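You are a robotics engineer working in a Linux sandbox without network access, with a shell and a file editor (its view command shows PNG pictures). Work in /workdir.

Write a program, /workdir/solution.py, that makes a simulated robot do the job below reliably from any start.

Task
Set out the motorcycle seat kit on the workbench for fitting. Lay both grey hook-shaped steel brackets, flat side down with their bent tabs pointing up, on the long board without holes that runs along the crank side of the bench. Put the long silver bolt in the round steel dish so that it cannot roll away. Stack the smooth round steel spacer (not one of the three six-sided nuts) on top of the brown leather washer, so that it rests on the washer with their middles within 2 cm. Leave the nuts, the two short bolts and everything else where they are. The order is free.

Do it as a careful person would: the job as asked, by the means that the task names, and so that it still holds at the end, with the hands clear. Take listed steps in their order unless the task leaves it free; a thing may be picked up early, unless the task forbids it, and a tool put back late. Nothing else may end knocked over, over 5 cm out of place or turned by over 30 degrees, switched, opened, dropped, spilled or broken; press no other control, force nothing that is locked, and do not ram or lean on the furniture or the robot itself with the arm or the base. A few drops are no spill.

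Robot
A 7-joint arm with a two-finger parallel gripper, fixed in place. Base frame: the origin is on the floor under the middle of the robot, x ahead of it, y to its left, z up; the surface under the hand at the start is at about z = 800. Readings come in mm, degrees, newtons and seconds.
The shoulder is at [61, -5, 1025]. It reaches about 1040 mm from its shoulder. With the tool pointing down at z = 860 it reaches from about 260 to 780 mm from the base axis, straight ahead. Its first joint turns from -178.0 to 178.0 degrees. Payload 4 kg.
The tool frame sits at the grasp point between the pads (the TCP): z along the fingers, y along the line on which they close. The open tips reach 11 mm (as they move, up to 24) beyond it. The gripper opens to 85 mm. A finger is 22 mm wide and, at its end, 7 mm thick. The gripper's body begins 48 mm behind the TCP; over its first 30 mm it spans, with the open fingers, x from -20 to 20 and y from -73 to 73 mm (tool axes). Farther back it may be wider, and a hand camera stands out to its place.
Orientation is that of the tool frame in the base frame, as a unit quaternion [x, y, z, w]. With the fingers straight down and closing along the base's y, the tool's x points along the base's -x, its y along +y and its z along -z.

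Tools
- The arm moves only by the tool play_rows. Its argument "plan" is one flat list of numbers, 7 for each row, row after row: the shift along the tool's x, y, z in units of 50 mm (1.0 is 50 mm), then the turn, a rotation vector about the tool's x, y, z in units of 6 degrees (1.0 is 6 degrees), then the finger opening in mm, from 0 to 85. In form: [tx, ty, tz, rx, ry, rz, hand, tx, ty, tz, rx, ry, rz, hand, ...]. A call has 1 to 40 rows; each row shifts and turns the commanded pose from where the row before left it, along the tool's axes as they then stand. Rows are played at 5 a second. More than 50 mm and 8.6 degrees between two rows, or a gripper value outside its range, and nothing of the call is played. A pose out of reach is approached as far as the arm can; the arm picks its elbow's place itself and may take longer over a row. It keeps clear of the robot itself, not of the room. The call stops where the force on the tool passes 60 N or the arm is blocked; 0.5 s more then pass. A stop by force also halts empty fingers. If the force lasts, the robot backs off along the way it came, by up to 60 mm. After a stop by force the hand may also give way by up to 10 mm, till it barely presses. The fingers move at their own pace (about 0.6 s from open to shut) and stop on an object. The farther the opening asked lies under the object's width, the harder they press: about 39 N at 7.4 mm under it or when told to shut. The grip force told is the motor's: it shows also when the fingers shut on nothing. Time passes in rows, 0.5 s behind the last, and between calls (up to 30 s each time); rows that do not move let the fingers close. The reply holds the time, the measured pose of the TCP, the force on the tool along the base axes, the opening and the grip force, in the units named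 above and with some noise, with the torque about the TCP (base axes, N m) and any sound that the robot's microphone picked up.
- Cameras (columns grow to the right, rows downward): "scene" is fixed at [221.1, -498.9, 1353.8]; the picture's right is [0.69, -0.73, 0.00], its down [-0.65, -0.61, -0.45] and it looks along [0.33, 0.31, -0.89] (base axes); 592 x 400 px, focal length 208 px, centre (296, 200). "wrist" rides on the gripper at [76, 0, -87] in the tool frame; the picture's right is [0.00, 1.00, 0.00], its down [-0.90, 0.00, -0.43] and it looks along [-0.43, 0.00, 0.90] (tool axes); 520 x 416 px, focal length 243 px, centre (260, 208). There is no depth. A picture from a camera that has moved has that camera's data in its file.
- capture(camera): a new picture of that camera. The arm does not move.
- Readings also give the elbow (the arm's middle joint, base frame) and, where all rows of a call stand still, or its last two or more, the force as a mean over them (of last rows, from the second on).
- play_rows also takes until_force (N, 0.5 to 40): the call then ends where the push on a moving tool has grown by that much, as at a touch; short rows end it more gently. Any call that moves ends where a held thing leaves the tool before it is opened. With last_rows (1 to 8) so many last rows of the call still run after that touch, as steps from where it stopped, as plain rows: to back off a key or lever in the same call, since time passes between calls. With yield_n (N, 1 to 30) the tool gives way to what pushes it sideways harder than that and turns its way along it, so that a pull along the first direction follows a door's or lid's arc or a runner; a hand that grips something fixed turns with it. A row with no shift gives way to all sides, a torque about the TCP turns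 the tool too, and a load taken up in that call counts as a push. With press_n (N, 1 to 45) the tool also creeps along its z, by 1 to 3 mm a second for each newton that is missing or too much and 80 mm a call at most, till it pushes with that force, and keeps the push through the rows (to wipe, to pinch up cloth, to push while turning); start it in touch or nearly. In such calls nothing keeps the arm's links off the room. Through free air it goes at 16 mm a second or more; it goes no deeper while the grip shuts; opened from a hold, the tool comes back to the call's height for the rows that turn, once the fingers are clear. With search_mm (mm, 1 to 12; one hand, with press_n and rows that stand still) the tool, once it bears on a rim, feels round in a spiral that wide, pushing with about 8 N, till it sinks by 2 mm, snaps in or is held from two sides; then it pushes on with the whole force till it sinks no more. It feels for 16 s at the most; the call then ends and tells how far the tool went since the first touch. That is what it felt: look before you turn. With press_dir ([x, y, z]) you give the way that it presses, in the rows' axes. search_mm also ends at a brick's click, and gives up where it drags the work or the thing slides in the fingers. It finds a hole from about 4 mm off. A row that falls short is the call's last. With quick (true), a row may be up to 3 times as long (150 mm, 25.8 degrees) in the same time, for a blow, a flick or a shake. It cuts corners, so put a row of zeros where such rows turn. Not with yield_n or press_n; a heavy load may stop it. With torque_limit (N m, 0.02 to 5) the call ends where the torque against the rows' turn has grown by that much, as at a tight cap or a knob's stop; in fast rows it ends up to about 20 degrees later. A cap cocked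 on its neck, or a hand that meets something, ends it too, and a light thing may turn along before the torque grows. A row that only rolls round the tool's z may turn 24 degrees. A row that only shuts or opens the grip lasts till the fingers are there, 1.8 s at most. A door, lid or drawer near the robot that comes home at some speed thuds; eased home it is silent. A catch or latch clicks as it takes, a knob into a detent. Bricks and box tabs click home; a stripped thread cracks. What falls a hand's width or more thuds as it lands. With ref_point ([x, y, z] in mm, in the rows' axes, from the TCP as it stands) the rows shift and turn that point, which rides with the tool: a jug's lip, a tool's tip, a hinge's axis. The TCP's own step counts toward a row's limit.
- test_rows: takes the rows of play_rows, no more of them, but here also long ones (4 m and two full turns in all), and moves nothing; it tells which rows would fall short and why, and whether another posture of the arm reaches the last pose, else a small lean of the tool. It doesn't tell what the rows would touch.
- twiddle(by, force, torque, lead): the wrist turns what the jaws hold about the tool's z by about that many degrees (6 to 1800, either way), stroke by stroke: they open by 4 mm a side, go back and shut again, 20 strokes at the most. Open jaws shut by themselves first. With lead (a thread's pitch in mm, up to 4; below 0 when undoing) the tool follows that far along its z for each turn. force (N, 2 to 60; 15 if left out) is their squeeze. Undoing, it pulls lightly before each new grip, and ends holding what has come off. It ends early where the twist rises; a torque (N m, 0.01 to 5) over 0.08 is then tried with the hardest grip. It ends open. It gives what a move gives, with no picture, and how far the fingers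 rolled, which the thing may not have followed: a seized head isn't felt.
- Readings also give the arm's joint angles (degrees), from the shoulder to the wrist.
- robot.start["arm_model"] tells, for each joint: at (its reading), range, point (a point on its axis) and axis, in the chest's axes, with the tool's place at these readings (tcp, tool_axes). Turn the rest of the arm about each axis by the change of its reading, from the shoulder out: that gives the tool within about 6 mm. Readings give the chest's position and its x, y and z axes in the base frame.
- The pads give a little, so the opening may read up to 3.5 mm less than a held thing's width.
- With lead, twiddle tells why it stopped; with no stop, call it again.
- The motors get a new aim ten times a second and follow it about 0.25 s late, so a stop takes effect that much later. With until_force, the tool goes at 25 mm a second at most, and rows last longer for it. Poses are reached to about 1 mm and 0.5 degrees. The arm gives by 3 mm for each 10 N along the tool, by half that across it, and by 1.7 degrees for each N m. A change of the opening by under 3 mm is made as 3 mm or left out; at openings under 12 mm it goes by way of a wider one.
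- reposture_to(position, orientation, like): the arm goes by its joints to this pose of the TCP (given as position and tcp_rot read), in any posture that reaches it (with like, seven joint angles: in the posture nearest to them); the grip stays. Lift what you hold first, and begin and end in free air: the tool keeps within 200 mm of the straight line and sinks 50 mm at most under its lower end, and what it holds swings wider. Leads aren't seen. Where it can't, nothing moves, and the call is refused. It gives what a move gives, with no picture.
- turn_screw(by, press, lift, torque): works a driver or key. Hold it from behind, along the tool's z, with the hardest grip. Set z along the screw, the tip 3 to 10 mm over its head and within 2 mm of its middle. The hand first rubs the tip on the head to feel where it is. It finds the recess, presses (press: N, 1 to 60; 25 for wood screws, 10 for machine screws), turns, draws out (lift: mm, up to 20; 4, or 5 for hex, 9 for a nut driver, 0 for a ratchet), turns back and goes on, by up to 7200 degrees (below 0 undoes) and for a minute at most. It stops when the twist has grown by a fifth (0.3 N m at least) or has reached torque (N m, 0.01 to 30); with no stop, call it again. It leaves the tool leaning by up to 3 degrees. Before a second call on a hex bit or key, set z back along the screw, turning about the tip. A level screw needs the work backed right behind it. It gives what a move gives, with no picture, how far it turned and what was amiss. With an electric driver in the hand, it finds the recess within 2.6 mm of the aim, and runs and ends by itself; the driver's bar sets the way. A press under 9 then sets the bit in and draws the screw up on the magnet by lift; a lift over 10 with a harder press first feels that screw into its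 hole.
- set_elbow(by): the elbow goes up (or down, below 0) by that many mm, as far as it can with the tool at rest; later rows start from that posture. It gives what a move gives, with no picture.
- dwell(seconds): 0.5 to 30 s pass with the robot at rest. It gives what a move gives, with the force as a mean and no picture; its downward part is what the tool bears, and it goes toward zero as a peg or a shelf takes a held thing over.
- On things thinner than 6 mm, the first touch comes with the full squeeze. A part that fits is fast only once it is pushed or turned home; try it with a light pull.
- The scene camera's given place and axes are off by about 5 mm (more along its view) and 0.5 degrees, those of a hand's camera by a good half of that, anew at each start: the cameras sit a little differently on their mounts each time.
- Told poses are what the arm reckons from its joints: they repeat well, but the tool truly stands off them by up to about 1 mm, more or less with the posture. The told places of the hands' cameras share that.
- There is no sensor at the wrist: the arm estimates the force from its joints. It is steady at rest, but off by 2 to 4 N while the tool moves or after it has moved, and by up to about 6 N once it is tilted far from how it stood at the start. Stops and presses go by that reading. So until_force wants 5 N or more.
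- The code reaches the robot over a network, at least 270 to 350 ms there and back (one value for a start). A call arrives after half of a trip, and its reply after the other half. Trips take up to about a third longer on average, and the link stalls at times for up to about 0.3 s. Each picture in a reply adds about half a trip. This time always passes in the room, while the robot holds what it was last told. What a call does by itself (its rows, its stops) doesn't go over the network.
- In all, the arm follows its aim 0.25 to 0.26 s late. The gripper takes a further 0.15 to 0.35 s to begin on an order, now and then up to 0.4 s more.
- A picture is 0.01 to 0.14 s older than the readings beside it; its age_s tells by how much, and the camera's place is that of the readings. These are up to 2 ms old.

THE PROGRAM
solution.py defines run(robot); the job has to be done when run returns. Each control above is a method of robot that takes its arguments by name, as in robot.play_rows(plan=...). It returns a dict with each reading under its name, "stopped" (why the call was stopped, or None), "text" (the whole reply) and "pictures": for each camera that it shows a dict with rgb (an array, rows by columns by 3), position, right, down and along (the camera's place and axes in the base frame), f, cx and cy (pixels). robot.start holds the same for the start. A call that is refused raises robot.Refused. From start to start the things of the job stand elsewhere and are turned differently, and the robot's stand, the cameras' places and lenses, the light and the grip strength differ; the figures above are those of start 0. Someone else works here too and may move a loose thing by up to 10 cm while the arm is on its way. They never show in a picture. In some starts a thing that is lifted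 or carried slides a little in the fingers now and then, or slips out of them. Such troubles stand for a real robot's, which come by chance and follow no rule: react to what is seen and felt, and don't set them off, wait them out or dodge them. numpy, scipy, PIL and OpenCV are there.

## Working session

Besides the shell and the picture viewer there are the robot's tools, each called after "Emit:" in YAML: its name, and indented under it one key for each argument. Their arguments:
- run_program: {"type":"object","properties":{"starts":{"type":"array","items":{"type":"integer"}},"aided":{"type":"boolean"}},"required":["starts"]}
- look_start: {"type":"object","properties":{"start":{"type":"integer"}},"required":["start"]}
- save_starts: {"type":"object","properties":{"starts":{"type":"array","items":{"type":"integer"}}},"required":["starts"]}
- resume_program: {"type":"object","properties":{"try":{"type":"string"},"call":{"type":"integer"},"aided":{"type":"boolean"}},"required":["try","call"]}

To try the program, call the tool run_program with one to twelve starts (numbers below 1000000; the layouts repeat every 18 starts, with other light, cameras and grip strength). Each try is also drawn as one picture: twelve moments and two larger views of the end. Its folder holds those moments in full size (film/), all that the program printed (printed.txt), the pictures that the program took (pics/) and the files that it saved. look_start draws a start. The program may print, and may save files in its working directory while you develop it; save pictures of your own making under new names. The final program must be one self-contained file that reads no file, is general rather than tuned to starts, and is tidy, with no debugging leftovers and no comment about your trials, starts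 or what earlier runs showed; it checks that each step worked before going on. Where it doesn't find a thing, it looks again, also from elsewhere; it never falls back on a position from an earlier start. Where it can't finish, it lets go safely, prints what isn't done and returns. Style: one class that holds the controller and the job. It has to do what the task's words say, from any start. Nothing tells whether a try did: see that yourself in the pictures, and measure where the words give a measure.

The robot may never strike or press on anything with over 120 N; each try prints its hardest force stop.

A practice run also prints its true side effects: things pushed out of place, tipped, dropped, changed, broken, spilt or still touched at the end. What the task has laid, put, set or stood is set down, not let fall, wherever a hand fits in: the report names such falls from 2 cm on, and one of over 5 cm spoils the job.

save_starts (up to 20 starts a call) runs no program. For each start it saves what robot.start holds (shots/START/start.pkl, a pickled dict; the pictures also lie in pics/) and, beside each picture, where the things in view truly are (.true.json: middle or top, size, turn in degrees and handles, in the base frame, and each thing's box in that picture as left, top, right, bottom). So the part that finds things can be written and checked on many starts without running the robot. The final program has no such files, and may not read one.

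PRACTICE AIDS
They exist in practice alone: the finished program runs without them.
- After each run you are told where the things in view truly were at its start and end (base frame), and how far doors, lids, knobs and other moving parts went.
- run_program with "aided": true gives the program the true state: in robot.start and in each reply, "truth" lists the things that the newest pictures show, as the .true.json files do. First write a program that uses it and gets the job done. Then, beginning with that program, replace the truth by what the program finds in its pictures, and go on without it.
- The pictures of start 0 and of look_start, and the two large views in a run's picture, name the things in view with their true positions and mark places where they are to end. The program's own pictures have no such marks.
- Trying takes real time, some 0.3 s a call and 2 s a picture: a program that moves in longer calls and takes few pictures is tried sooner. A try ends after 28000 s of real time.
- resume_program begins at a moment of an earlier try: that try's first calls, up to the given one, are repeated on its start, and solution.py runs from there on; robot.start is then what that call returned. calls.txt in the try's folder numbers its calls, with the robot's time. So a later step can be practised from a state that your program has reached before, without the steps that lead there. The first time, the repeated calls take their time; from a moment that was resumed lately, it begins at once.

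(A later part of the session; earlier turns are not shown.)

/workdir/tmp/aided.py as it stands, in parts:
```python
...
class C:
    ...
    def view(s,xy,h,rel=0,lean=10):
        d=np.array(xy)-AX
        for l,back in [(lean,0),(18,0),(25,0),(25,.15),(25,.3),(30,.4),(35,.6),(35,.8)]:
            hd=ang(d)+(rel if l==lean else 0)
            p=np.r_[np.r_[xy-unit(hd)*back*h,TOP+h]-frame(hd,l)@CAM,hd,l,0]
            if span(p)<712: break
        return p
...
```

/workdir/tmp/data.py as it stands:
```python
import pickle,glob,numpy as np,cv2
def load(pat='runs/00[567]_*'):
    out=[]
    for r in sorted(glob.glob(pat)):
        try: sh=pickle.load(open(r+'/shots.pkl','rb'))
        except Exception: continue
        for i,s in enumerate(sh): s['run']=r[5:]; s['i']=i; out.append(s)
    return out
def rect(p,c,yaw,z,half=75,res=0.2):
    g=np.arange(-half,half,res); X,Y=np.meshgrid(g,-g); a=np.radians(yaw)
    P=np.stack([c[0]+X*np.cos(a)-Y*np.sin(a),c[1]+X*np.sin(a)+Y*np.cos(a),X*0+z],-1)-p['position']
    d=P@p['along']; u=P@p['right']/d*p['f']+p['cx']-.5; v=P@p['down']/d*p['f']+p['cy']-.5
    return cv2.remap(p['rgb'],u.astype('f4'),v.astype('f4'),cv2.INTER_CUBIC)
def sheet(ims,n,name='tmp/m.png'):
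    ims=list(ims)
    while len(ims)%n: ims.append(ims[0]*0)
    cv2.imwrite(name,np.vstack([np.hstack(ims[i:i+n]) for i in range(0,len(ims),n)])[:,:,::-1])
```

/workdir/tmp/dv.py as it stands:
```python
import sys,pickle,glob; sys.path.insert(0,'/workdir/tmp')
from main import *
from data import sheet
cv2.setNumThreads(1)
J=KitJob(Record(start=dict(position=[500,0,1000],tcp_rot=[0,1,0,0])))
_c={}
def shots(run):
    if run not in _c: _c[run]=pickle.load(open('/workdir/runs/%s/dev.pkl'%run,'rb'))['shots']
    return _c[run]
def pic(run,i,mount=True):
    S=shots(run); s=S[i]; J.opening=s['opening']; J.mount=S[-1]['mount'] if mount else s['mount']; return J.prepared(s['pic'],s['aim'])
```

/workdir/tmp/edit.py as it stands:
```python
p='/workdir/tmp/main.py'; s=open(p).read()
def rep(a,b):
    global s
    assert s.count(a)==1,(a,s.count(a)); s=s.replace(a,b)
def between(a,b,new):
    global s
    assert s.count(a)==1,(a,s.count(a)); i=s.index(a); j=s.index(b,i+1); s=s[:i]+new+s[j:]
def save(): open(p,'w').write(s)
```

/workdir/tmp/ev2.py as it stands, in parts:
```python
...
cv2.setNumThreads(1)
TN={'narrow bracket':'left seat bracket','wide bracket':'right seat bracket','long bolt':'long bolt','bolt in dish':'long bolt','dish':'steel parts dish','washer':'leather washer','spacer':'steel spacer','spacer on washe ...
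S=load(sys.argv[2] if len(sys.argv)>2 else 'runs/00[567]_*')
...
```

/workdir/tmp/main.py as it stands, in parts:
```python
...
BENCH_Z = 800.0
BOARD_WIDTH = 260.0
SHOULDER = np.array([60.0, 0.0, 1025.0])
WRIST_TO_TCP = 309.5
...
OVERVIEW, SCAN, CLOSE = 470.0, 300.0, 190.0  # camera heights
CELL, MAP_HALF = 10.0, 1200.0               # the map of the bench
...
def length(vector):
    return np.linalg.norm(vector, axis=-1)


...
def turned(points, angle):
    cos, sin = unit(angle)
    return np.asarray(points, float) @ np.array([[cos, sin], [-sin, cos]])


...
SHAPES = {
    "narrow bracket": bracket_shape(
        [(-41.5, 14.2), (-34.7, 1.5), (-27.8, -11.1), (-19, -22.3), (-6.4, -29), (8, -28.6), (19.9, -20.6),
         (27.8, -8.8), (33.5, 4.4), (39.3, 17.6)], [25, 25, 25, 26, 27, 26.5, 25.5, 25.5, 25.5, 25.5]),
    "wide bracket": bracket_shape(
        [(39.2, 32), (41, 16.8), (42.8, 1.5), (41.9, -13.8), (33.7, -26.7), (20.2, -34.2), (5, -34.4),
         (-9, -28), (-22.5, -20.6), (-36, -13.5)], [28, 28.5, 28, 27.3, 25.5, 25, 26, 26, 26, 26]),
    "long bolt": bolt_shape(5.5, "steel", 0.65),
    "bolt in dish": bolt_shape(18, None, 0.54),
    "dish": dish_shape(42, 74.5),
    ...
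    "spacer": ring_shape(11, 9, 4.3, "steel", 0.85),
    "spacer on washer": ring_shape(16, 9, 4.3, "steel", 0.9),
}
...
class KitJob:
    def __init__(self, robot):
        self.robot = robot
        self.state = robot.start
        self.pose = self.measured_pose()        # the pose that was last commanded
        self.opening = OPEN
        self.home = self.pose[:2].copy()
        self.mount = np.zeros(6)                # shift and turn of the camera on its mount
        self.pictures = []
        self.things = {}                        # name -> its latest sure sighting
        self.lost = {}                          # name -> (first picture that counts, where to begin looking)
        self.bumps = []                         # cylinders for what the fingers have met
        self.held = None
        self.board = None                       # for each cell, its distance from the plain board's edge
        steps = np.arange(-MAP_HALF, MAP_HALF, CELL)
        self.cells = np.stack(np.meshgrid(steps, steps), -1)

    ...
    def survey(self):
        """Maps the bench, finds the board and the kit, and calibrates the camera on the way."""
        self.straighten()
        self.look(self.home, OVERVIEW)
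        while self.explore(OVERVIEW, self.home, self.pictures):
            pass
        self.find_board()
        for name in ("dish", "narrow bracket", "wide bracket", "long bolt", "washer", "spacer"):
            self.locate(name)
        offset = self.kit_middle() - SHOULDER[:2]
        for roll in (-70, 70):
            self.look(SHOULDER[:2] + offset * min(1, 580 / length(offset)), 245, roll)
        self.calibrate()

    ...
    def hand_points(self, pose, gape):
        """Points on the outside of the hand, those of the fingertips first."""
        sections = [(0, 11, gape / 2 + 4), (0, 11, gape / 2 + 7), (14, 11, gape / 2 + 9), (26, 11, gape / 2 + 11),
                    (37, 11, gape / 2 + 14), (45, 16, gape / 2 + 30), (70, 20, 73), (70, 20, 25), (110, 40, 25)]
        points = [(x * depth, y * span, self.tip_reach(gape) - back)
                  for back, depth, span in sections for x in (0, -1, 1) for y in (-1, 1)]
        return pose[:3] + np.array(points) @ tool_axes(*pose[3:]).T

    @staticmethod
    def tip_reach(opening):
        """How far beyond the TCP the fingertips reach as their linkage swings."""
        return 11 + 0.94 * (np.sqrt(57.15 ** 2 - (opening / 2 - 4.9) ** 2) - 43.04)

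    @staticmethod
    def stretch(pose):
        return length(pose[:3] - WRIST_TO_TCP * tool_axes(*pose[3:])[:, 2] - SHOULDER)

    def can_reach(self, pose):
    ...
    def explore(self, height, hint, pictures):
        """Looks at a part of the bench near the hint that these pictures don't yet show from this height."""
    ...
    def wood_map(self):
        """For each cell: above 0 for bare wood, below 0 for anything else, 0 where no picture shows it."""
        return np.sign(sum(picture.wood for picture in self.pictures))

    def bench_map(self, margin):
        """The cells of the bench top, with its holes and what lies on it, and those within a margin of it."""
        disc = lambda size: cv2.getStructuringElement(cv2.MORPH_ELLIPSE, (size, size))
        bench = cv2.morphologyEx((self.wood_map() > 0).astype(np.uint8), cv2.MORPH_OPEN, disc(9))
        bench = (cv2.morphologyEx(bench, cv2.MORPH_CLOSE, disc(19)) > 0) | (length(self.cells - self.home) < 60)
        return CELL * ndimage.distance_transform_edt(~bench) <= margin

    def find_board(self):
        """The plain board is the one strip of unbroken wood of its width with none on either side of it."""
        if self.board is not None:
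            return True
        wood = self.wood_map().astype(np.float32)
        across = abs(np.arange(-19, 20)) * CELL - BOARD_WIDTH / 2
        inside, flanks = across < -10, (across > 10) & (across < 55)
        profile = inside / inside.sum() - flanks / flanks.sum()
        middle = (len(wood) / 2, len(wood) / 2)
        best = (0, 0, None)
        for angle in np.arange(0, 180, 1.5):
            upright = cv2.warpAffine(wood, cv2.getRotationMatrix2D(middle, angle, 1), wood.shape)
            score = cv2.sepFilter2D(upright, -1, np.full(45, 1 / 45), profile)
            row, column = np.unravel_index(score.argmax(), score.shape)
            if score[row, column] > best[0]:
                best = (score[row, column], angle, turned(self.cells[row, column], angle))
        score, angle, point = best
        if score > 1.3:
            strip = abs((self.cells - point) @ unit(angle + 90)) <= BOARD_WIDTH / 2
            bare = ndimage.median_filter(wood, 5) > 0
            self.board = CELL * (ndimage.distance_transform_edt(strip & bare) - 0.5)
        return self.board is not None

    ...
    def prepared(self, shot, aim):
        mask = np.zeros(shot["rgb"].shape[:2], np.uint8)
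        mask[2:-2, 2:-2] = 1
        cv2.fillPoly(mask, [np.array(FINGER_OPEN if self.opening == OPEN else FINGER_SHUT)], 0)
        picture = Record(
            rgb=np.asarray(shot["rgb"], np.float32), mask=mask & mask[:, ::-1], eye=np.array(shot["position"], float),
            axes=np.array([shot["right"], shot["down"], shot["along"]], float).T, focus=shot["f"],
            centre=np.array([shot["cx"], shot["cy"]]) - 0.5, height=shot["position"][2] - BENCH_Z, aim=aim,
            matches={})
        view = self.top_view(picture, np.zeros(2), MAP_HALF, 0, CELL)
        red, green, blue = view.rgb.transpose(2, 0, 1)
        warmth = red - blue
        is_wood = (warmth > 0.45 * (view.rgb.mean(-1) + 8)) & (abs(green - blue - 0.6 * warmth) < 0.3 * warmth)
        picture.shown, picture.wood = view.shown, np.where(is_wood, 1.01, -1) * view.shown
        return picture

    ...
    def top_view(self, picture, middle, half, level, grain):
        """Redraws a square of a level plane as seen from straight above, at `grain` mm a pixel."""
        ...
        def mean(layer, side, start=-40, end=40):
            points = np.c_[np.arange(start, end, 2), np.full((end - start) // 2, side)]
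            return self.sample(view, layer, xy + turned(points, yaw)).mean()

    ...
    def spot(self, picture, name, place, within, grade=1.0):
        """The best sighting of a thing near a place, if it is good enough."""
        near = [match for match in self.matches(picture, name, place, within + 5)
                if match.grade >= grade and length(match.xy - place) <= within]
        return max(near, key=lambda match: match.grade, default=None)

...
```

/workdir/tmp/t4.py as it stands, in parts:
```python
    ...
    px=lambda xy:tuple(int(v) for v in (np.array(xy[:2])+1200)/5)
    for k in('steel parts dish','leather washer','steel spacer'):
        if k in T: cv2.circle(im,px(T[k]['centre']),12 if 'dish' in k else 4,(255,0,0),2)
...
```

View /workdir/tmp/m.png

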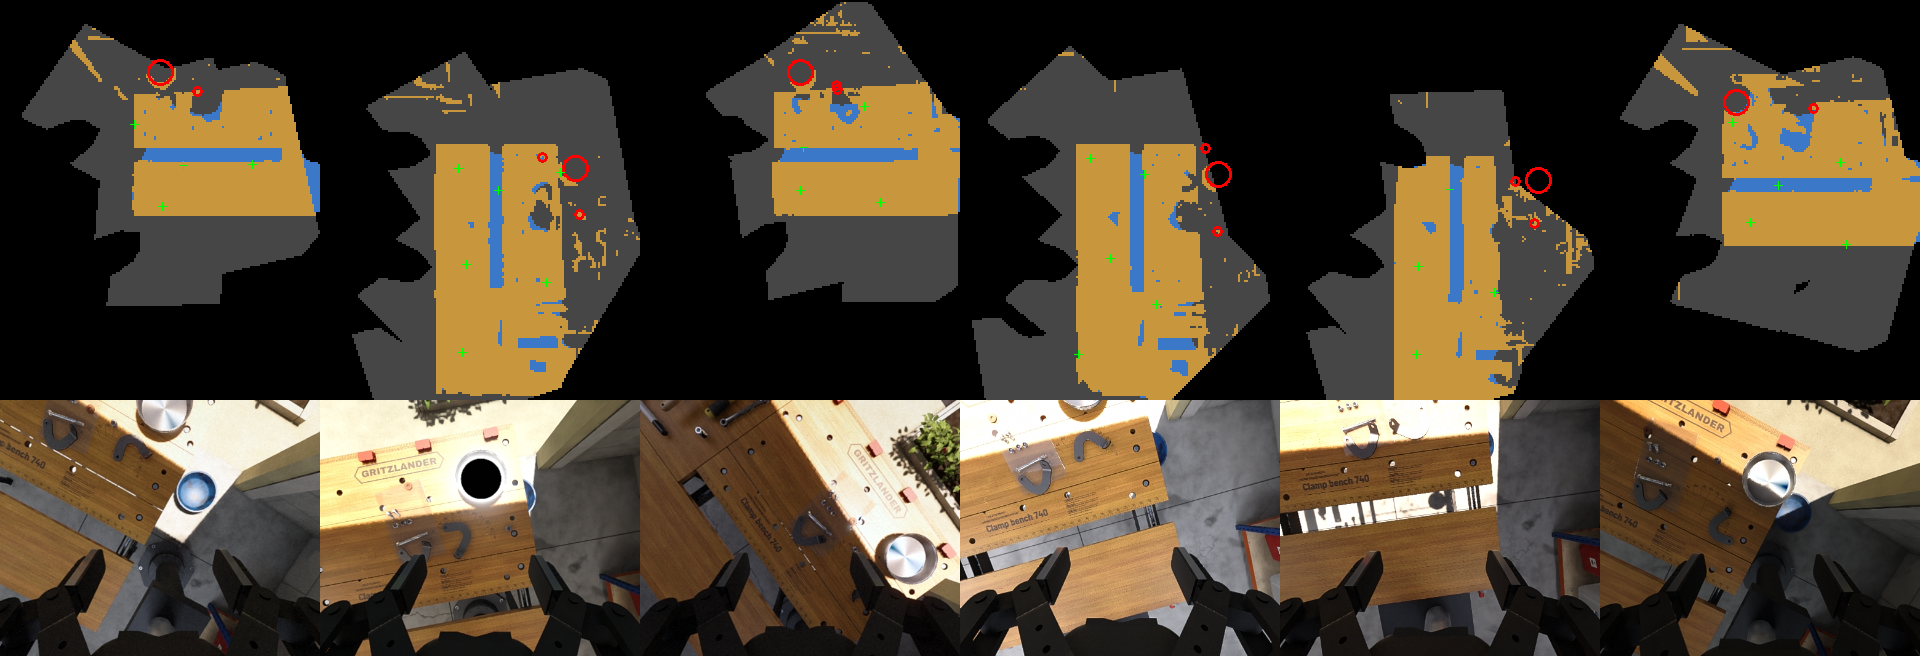

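```bash
cd /workdir; cat > tmp/t8.py <<'E'
import dv,re; from dv import *
TN={'narrow bracket':'left seat bracket','wide bracket':'right seat bracket','long bolt':'long bolt','bolt in dish':'long bolt','dish':'steel parts dish','washer':'leather washer','spacer':'steel spacer','spacer on washer':'steel spacer'}
# usage: run:name[:from-to] ...
rows=[]
for a in sys.argv[1:]:
    run,name,*r=a.split(':'); S=shots(run); lo,hi=map(int,r[0].split('-')) if r else (0,len(S)); ims=[]; o=[]
    half=int(length(SHAPES[name].outer).max()*1.3+15)
    for i,s in list(enumerate(S))[lo:hi+1]:
        T=s['truth'].get(TN[name]) or next((x['truth'][TN[name]] for x in S[i:] if TN[name] in x['truth']),None)
        if not T: continue
        c=np.array(T['centre'][:2]); e=np.array(s['pic']['position'])
        if e[2]<1120 and length(e[:2]-c)<.6*(e[2]-800) and len(ims)<8:
            p=pic(run,i); m=J.spot(p,name,c,12,-9); v=J.top_view(p,c,half,SHAPES[name].level,half/110)
            im=np.ascontiguousarray(np.clip(v.rgb,0,255).astype(np.uint8)[:220,:220]); t='%d h%d %.2f'%(i,e[2]-800,m.grade if m else -9)
            cv2.putText(im,t,(3,14),0,.5,(0,255,0),1); ims.append(im); o.append(t)
    print(a,o); rows.append(np.hstack(ims+[np.zeros((220,220,3),np.uint8)]*(8-len(ims))))
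cv2.imwrite('/workdir/tmp/m.png',np.vstack(rows)[...,::-1])
E
python3 tmp/t8.py 015_start36:spacer 015_start37:spacer 015_start37:washer 015_start40:washer "015_start40:bolt in dish:125-240" 015_start46:spacer; grep -n "set_out spacer" -A42 runs/015_start41/log.txt | cut -c1-140 | head -60
```

```text
015_start36:spacer ['9 h201 0.70', '12 h201 1.10', '13 h201 0.56', '23 h202 1.08', '24 h200 0.75', '27 h201 1.33', '44 h245 -0.19', '45 h245 0.43']
015_start37:spacer ['26 h232 0.03', '29 h232 0.23', '37 h299 1.39', '38 h231 0.55', '45 h195 -0.36', '46 h196 0.66', '48 h195 1.08', '49 h245 0.15']
015_start37:washer ['5 h233 1.13', '11 h232 1.00', '29 h232 0.64', '37 h299 -0.19', '38 h231 0.19', '41 h230 0.99', '46 h196 0.89', '48 h195 1.00']
015_start40:washer ['125 h195 1.44', '128 h196 1.46']
015_start40:bolt in dish:125-240 ['135 h196 1.36', '136 h196 1.18', '149 h232 -9.00', '150 h229 0.73', '151 h195 -9.00', '153 h195 -9.00', '160 h196 1.72', '161 h215 1.13']
015_start46:spacer ['45 h196 1.67', '61 h202 1.48', '76 h232 1.71', '142 h232 1.33', '170 h301 1.07', '173 h233 1.49']
173:> set_out spacer t=503
174- . goal_for spacer = [580.0, -573.6] 
175- > pick spacer [580.0, -573.6] t=503
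176-  . plan_grip spacer [580.0, -573.6] = ([501.0, -524.8, 829.6, 320.0, 15.0, 0.0],33) 
177-  . spot pic100 spacer [502.8, -526.2] 12 0.7 = <[504.3, -528.0] y1 g1.15 s1.00> 
178-  . feel_down [502.5, -526.6, 829.6, 320.0, 15.0, 0.0] 50 = 0.0 
179- < pick spacer [580.0, -573.6] = True 
180- > deliver [580.0, -573.6] t=519
181-  . spot pic101 washer [580.0, -573.6] 12 0.7 = <[581.1, -575.9] y2 g1.04 s1.00> 
182-  . feel_down [579.6, -574.2, 835.6, -47.8, 15.0, 0.0] 20 = 0.0 
183- < deliver [580.0, -573.6] = True 
184- > is_in_place spacer t=534
185-  . look [581.1, -575.9] 190.0 0 = pic102 
186-  . spot pic102 washer [581.1, -575.9] 150 = None 
187-  . spot pic102 spacer on washer [581.1, -575.9] 10 = <[581.0, -574.8] y7 g1.72 s1.00> 
188- < is_in_place spacer = False 
189- > locate spacer t=536
190- < locate spacer = True <[581.1, -574.7] y7 g1.30 s1.00>
191- . goal_for spacer = [581.1, -575.9] 
192- > pick spacer [581.1, -575.9] t=536
193-  . plan_grip spacer [581.1, -575.9] = ([581.8, -569.6, 832.5, 262.3, 25.0, 0.0],33) 
194-  . spot pic103 spacer [581.1, -574.7] 12 0.7 = <[581.1, -573.7] y2 g1.37 s1.00> 
195-  . feel_down [581.8, -568.6, 832.5, 262.3, 25.0, 0.0] 50 = 0.0 
196- < pick spacer [581.1, -575.9] = True 
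197- > deliver [581.1, -575.9] t=550
198-  . spot pic104 washer [581.1, -575.9] 12 0.7 = <[580.7, -575.4] y10 g1.22 s1.00> 
199-  . feel_down [580.9, -570.2, 838.5, -92.9, 25.0, 0.0] 20 = 0.0 
200- < deliver [581.1, -575.9] = True 
201- > is_in_place spacer t=565
202-  . look [580.7, -575.4] 190.0 0 = pic105 
203-  . spot pic105 washer [580.7, -575.4] 150 = None 
204-  . spot pic105 spacer on washer [580.7, -575.4] 10 = <[582.4, -577.4] y1 g1.57 s1.00> 
205- < is_in_place spacer = False 
206- > locate spacer t=568
207- < locate spacer = True <[582.5, -577.4] y1 g1.30 s1.00>
208- . goal_for spacer = [580.7, -575.4] 
209- > pick spacer [580.7, -575.4] t=568
210-  . plan_grip spacer [580.7, -575.4] = ([580.9, -574.8, 832.4, 301.3, 20.0, 0.0],33) 
211-  . spot pic106 spacer [582.5, -577.4] 12 0.7 = <[582.0, -576.8] y3 g1.58 s1.00> 
212-  . feel_down [580.4, -574.2, 832.4, 301.3, 20.0, 0.0] 50 = 0.0 
213- < pick spacer [580.7, -575.4] = True 
214- > deliver [580.7, -575.4] t=581
215-  . spot pic107 washer [580.7, -575.4] 12 0.7 = <[582.8, -575.7] y-3 g1.28 s1.00> 
--
287:< set_out spacer = False 
288-> is_in_place narrow bracket t=765
289- > locate narrow bracket t=765
290-  . look [625.5, -88.7] 194.0 0 = pic143 
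291- < locate narrow bracket = True <[625.6, -88.5] y284 g1.69 s1.00>
292-< is_in_place narrow bracket = True 
293-> is_in_place wide bracket t=768
294- > locate wide bracket t=768
295-  . look [438.9, -90.2] 194.0 0 = pic144 
296- < locate wide bracket = True <[438.9, -90.2] y16 g1.68 s1.00>
297-< is_in_place wide bracket = True 
298-> is_in_place long bolt t=772
299- > locate dish t=772
300-  . look [418.0, -263.9] 232.0 0 = pic145 
301-  . look [411.0, -103.2] 232.0 0 = pic146 
302-  . look [199.5, -170.5] 232.0 0 = pic147 
```

View /workdir/tmp/m.png

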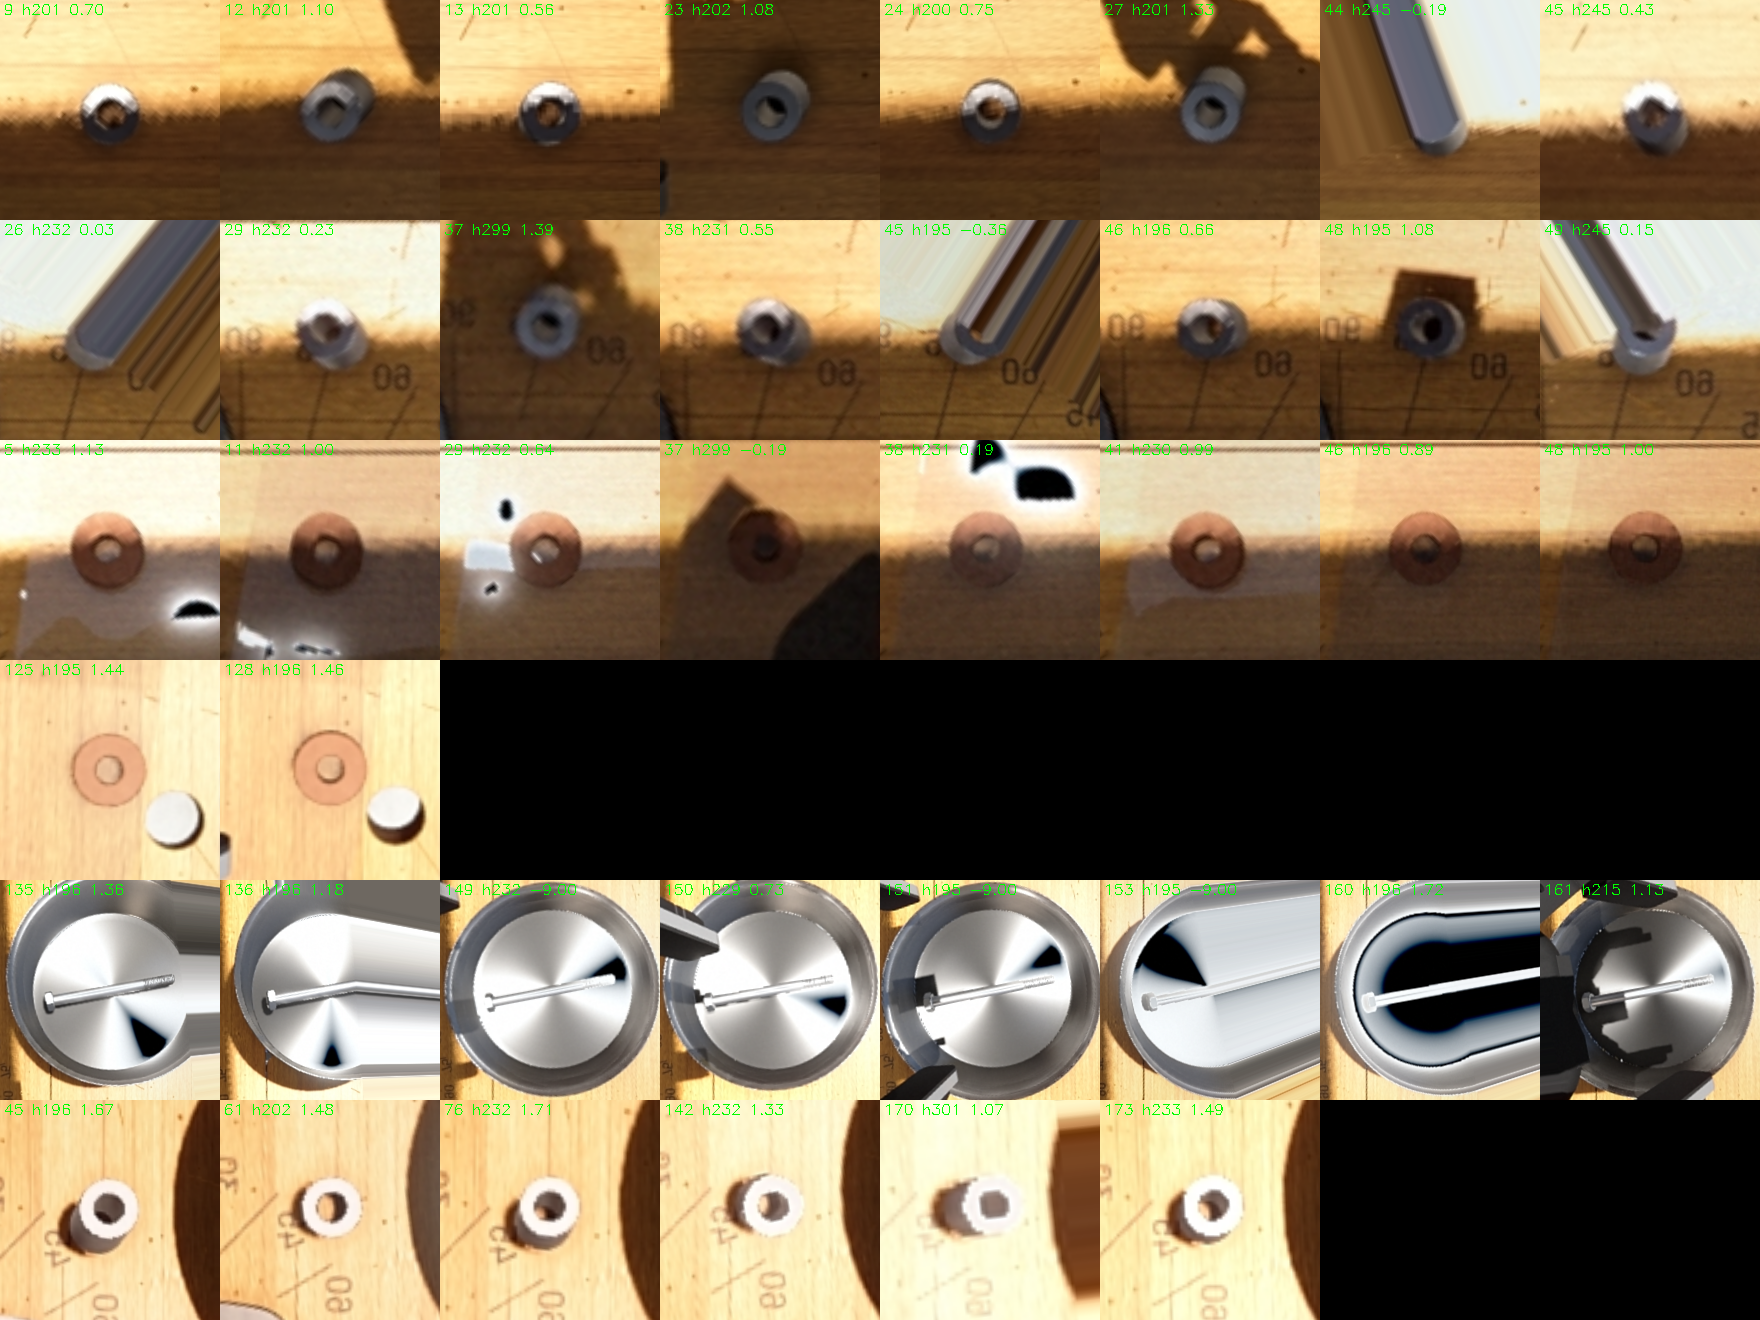

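```bash
cd /workdir; cat > tmp/e14.py <<'E'
from edit import *
rep('''BOARD_WIDTH = 260.0
''','''BOARD_WIDTH, BENCH_WIDTH = 260.0, 850.0
''')
rep('''        self.board = None                       # for each cell, its distance from the plain board's edge
''','''        self.board = None                       # for each cell, its distance from the plain board's edge
        self.bench = False                      # the cells that the board's place tells to be bench
''')
rep('''        while self.explore(OVERVIEW, self.home, self.pictures):
            pass
        self.find_board()
''','''        for _ in range(2):
            while self.explore(OVERVIEW, self.home, self.pictures):
                pass
            self.find_board()
''')
rep('''        """For each cell: above 0 for bare wood, below 0 for anything else, 0 where no picture shows it."""''',
'''        """For each cell: above 0 for bare wood, below 0 for anything else, 0 where no picture tells."""''')
rep('''        return CELL * ndimage.distance_transform_edt(~bench) <= margin''','''        return CELL * ndimage.distance_transform_edt(~(bench | self.bench)) <= margin''')
between('''        if score > 1.3:''','''    @staticmethod
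    def cell_of''','''        if score < 1.3:
            return False
        along, across = np.moveaxis(turned(self.cells - point, -angle), -1, 0)
        bare = ndimage.median_filter(wood, 5) > 0
        board = bare & (abs(across) <= BOARD_WIDTH / 2)
        self.board = CELL * (ndimage.distance_transform_edt(board) - 0.5)
        beside = bare & (abs(along) < 300) & (abs(across) < 450)
        depth = across * np.sign(across[beside].mean()) + BOARD_WIDTH / 2
        ends = along[self.board > 60]
        self.bench = (depth > 0) & (depth < BENCH_WIDTH) & (along > ends.min() - 60) & (along < ends.max() + 60)
        return True

''')
rep('''        picture.shown, picture.wood = view.shown, np.where(is_wood, 1.01, -1) * view.shown
''','''        picture.shown, picture.wood = view.shown, np.where(is_wood, 1.01, -1.0 * (red < 235)) * view.shown
''')
save()
E
cd tmp; python3 e14.py; cd ..; grep -n "def prepared" -A20 tmp/main.py; cat > tmp/t9.py <<'E'
import dv,re,glob; from dv import *
ims=[]
for run in sys.argv[1:]:
    S=shots(run); T=S[-1]['truth']; n=next(i for i,s in enumerate(S) if s['pic']['position'][2]<1200)
    J.pictures=[pic(run,k,False) for k in range(n)]; J.home=S[0]['aim']; J.board=None; J.bench=False; ok=J.find_board()
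    w=J.wood_map(); im=np.zeros(w.shape+(3,),np.uint8); im[w>0]=(200,150,60); im[w<0]=(70,70,70); b=J.bench_map(0); im[b&(w<=0)]+=np.array((30,60,130),np.uint8)
    if ok: im[J.board>=105]=(0,200,0)
    im=cv2.resize(im,None,fx=2,fy=2,interpolation=cv2.INTER_NEAREST)
    px=lambda xy:tuple(int(v) for v in (np.array(xy[:2])+1200)/5)
    for k in T:
        cv2.circle(im,px(T[k]['centre']),12 if 'dish' in k else 3,(255,0,0),1)
    for p in J.pictures: cv2.drawMarker(im,px(p.aim),(255,255,255),markerSize=8)
    ims.append(im[40:440,160:480]); dv._c.clear()
ims+=[0*ims[0]]*(-len(ims)%6)
cv2.imwrite('/workdir/tmp/m.png',np.vstack([np.hstack(ims[i:i+6]) for i in range(0,len(ims),6)])[...,::-1])
E
python3 tmp/t9.py $(ls runs | grep 015_); python3 -c "
import pickle
S=pickle.load(open('runs/015_start46/dev.pkl','rb'))['shots']
for i in range(6):
    a=S[i]['pic']['rgb']; print(a.dtype,a.max((0,1)),[(a[...,0]>t).mean().round(3) for t in (220,230,235,245,252)])
S=pickle.load(open('runs/015_start37/dev.pkl','rb'))['shots']
for i in range(4):
    a=S[i]['pic']['rgb']; print(a.dtype,a.max((0,1)),[(a[...,0]>t).mean().round(3) for t in (220,230,235,245,252)])
"
```

```text
630:    def prepared(self, shot, aim):
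631-        mask = np.zeros(shot["rgb"].shape[:2], np.uint8)
632-        mask[2:-2, 2:-2] = 1
633-        cv2.fillPoly(mask, [np.array(FINGER_OPEN if self.opening == OPEN else FINGER_SHUT)], 0)
634-        picture = Record(
635-            rgb=np.asarray(shot["rgb"], np.float32), mask=mask & mask[:, ::-1], eye=np.array(shot["position"], float),
636-            axes=np.array([shot["right"], shot["down"], shot["along"]], float).T, focus=shot["f"],
637-            centre=np.array([shot["cx"], shot["cy"]]) - 0.5, height=shot["position"][2] - BENCH_Z, aim=aim,
638-            matches={})
639-        view = self.top_view(picture, np.zeros(2), MAP_HALF, 0, CELL)
640-        red, green, blue = view.rgb.transpose(2, 0, 1)
641-        warmth = red - blue
642-        is_wood = (warmth > 0.45 * (view.rgb.mean(-1) + 8)) & (abs(green - blue - 0.6 * warmth) < 0.3 * warmth)
643-        picture.shown, picture.wood = view.shown, np.where(is_wood, 1.01, -1.0 * (red < 235)) * view.shown
644-        return picture
645-
646-    @staticmethod
647-    def camera(picture, mount):
648-        """Where the camera truly stood, and its axes."""
649-        return (picture.eye + picture.axes @ mount[:3],
650-                picture.axes @ Rotation.from_rotvec(mount[3:], degrees=True).as_matrix())
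uint8 [255 255 255] [np.float64(0.146), np.float64(0.144), np.float64(0.143), np.float64(0.14), np.float64(0.133)]
uint8 [255 246 241] [np.float64(0.081), np.float64(0.079), np.float64(0.069), np.float64(0.007), np.float64(0.0)]
uint8 [255 255 255] [np.float64(0.296), np.float64(0.292), np.float64(0.29), np.float64(0.281), np.float64(0.241)]
uint8 [255 255 255] [np.float64(0.056), np.float64(0.055), np.float64(0.055), np.float64(0.053), np.float64(0.041)]
uint8 [255 255 255] [np.float64(0.059), np.float64(0.057), np.float64(0.057), np.float64(0.055), np.float64(0.053)]
uint8 [250 253 255] [np.float64(0.0), np.float64(0.0), np.float64(0.0), np.float64(0.0), np.float64(0.0)]
uint8 [254 251 247] [np.float64(0.088), np.float64(0.078), np.float64(0.042), np.float64(0.001), np.float64(0.0)]
uint8 [253 252 253] [np.float64(0.047), np.float64(0.044), np.float64(0.036), np.float64(0.002), np.float64(0.0)]
uint8 [255 255 255] [np.float64(0.139), np.float64(0.135), np.float64(0.132), np.float64(0.087), np.float64(0.004)]
uint8 [252 247 241] [np.float64(0.102), np.float64(0.069), np.float64(0.025), np.float64(0.0), np.float64(0.0)]Traceback (most recent call last):
  File "/workdir/tmp/t9.py", line 11, in <module>
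    cv2.circle(im,px(T[k]['centre']),12 if 'dish' in k else 3,(255,0,0),1)
                     ~~~~^^^^^^^^^^
KeyError: 'centre'
```

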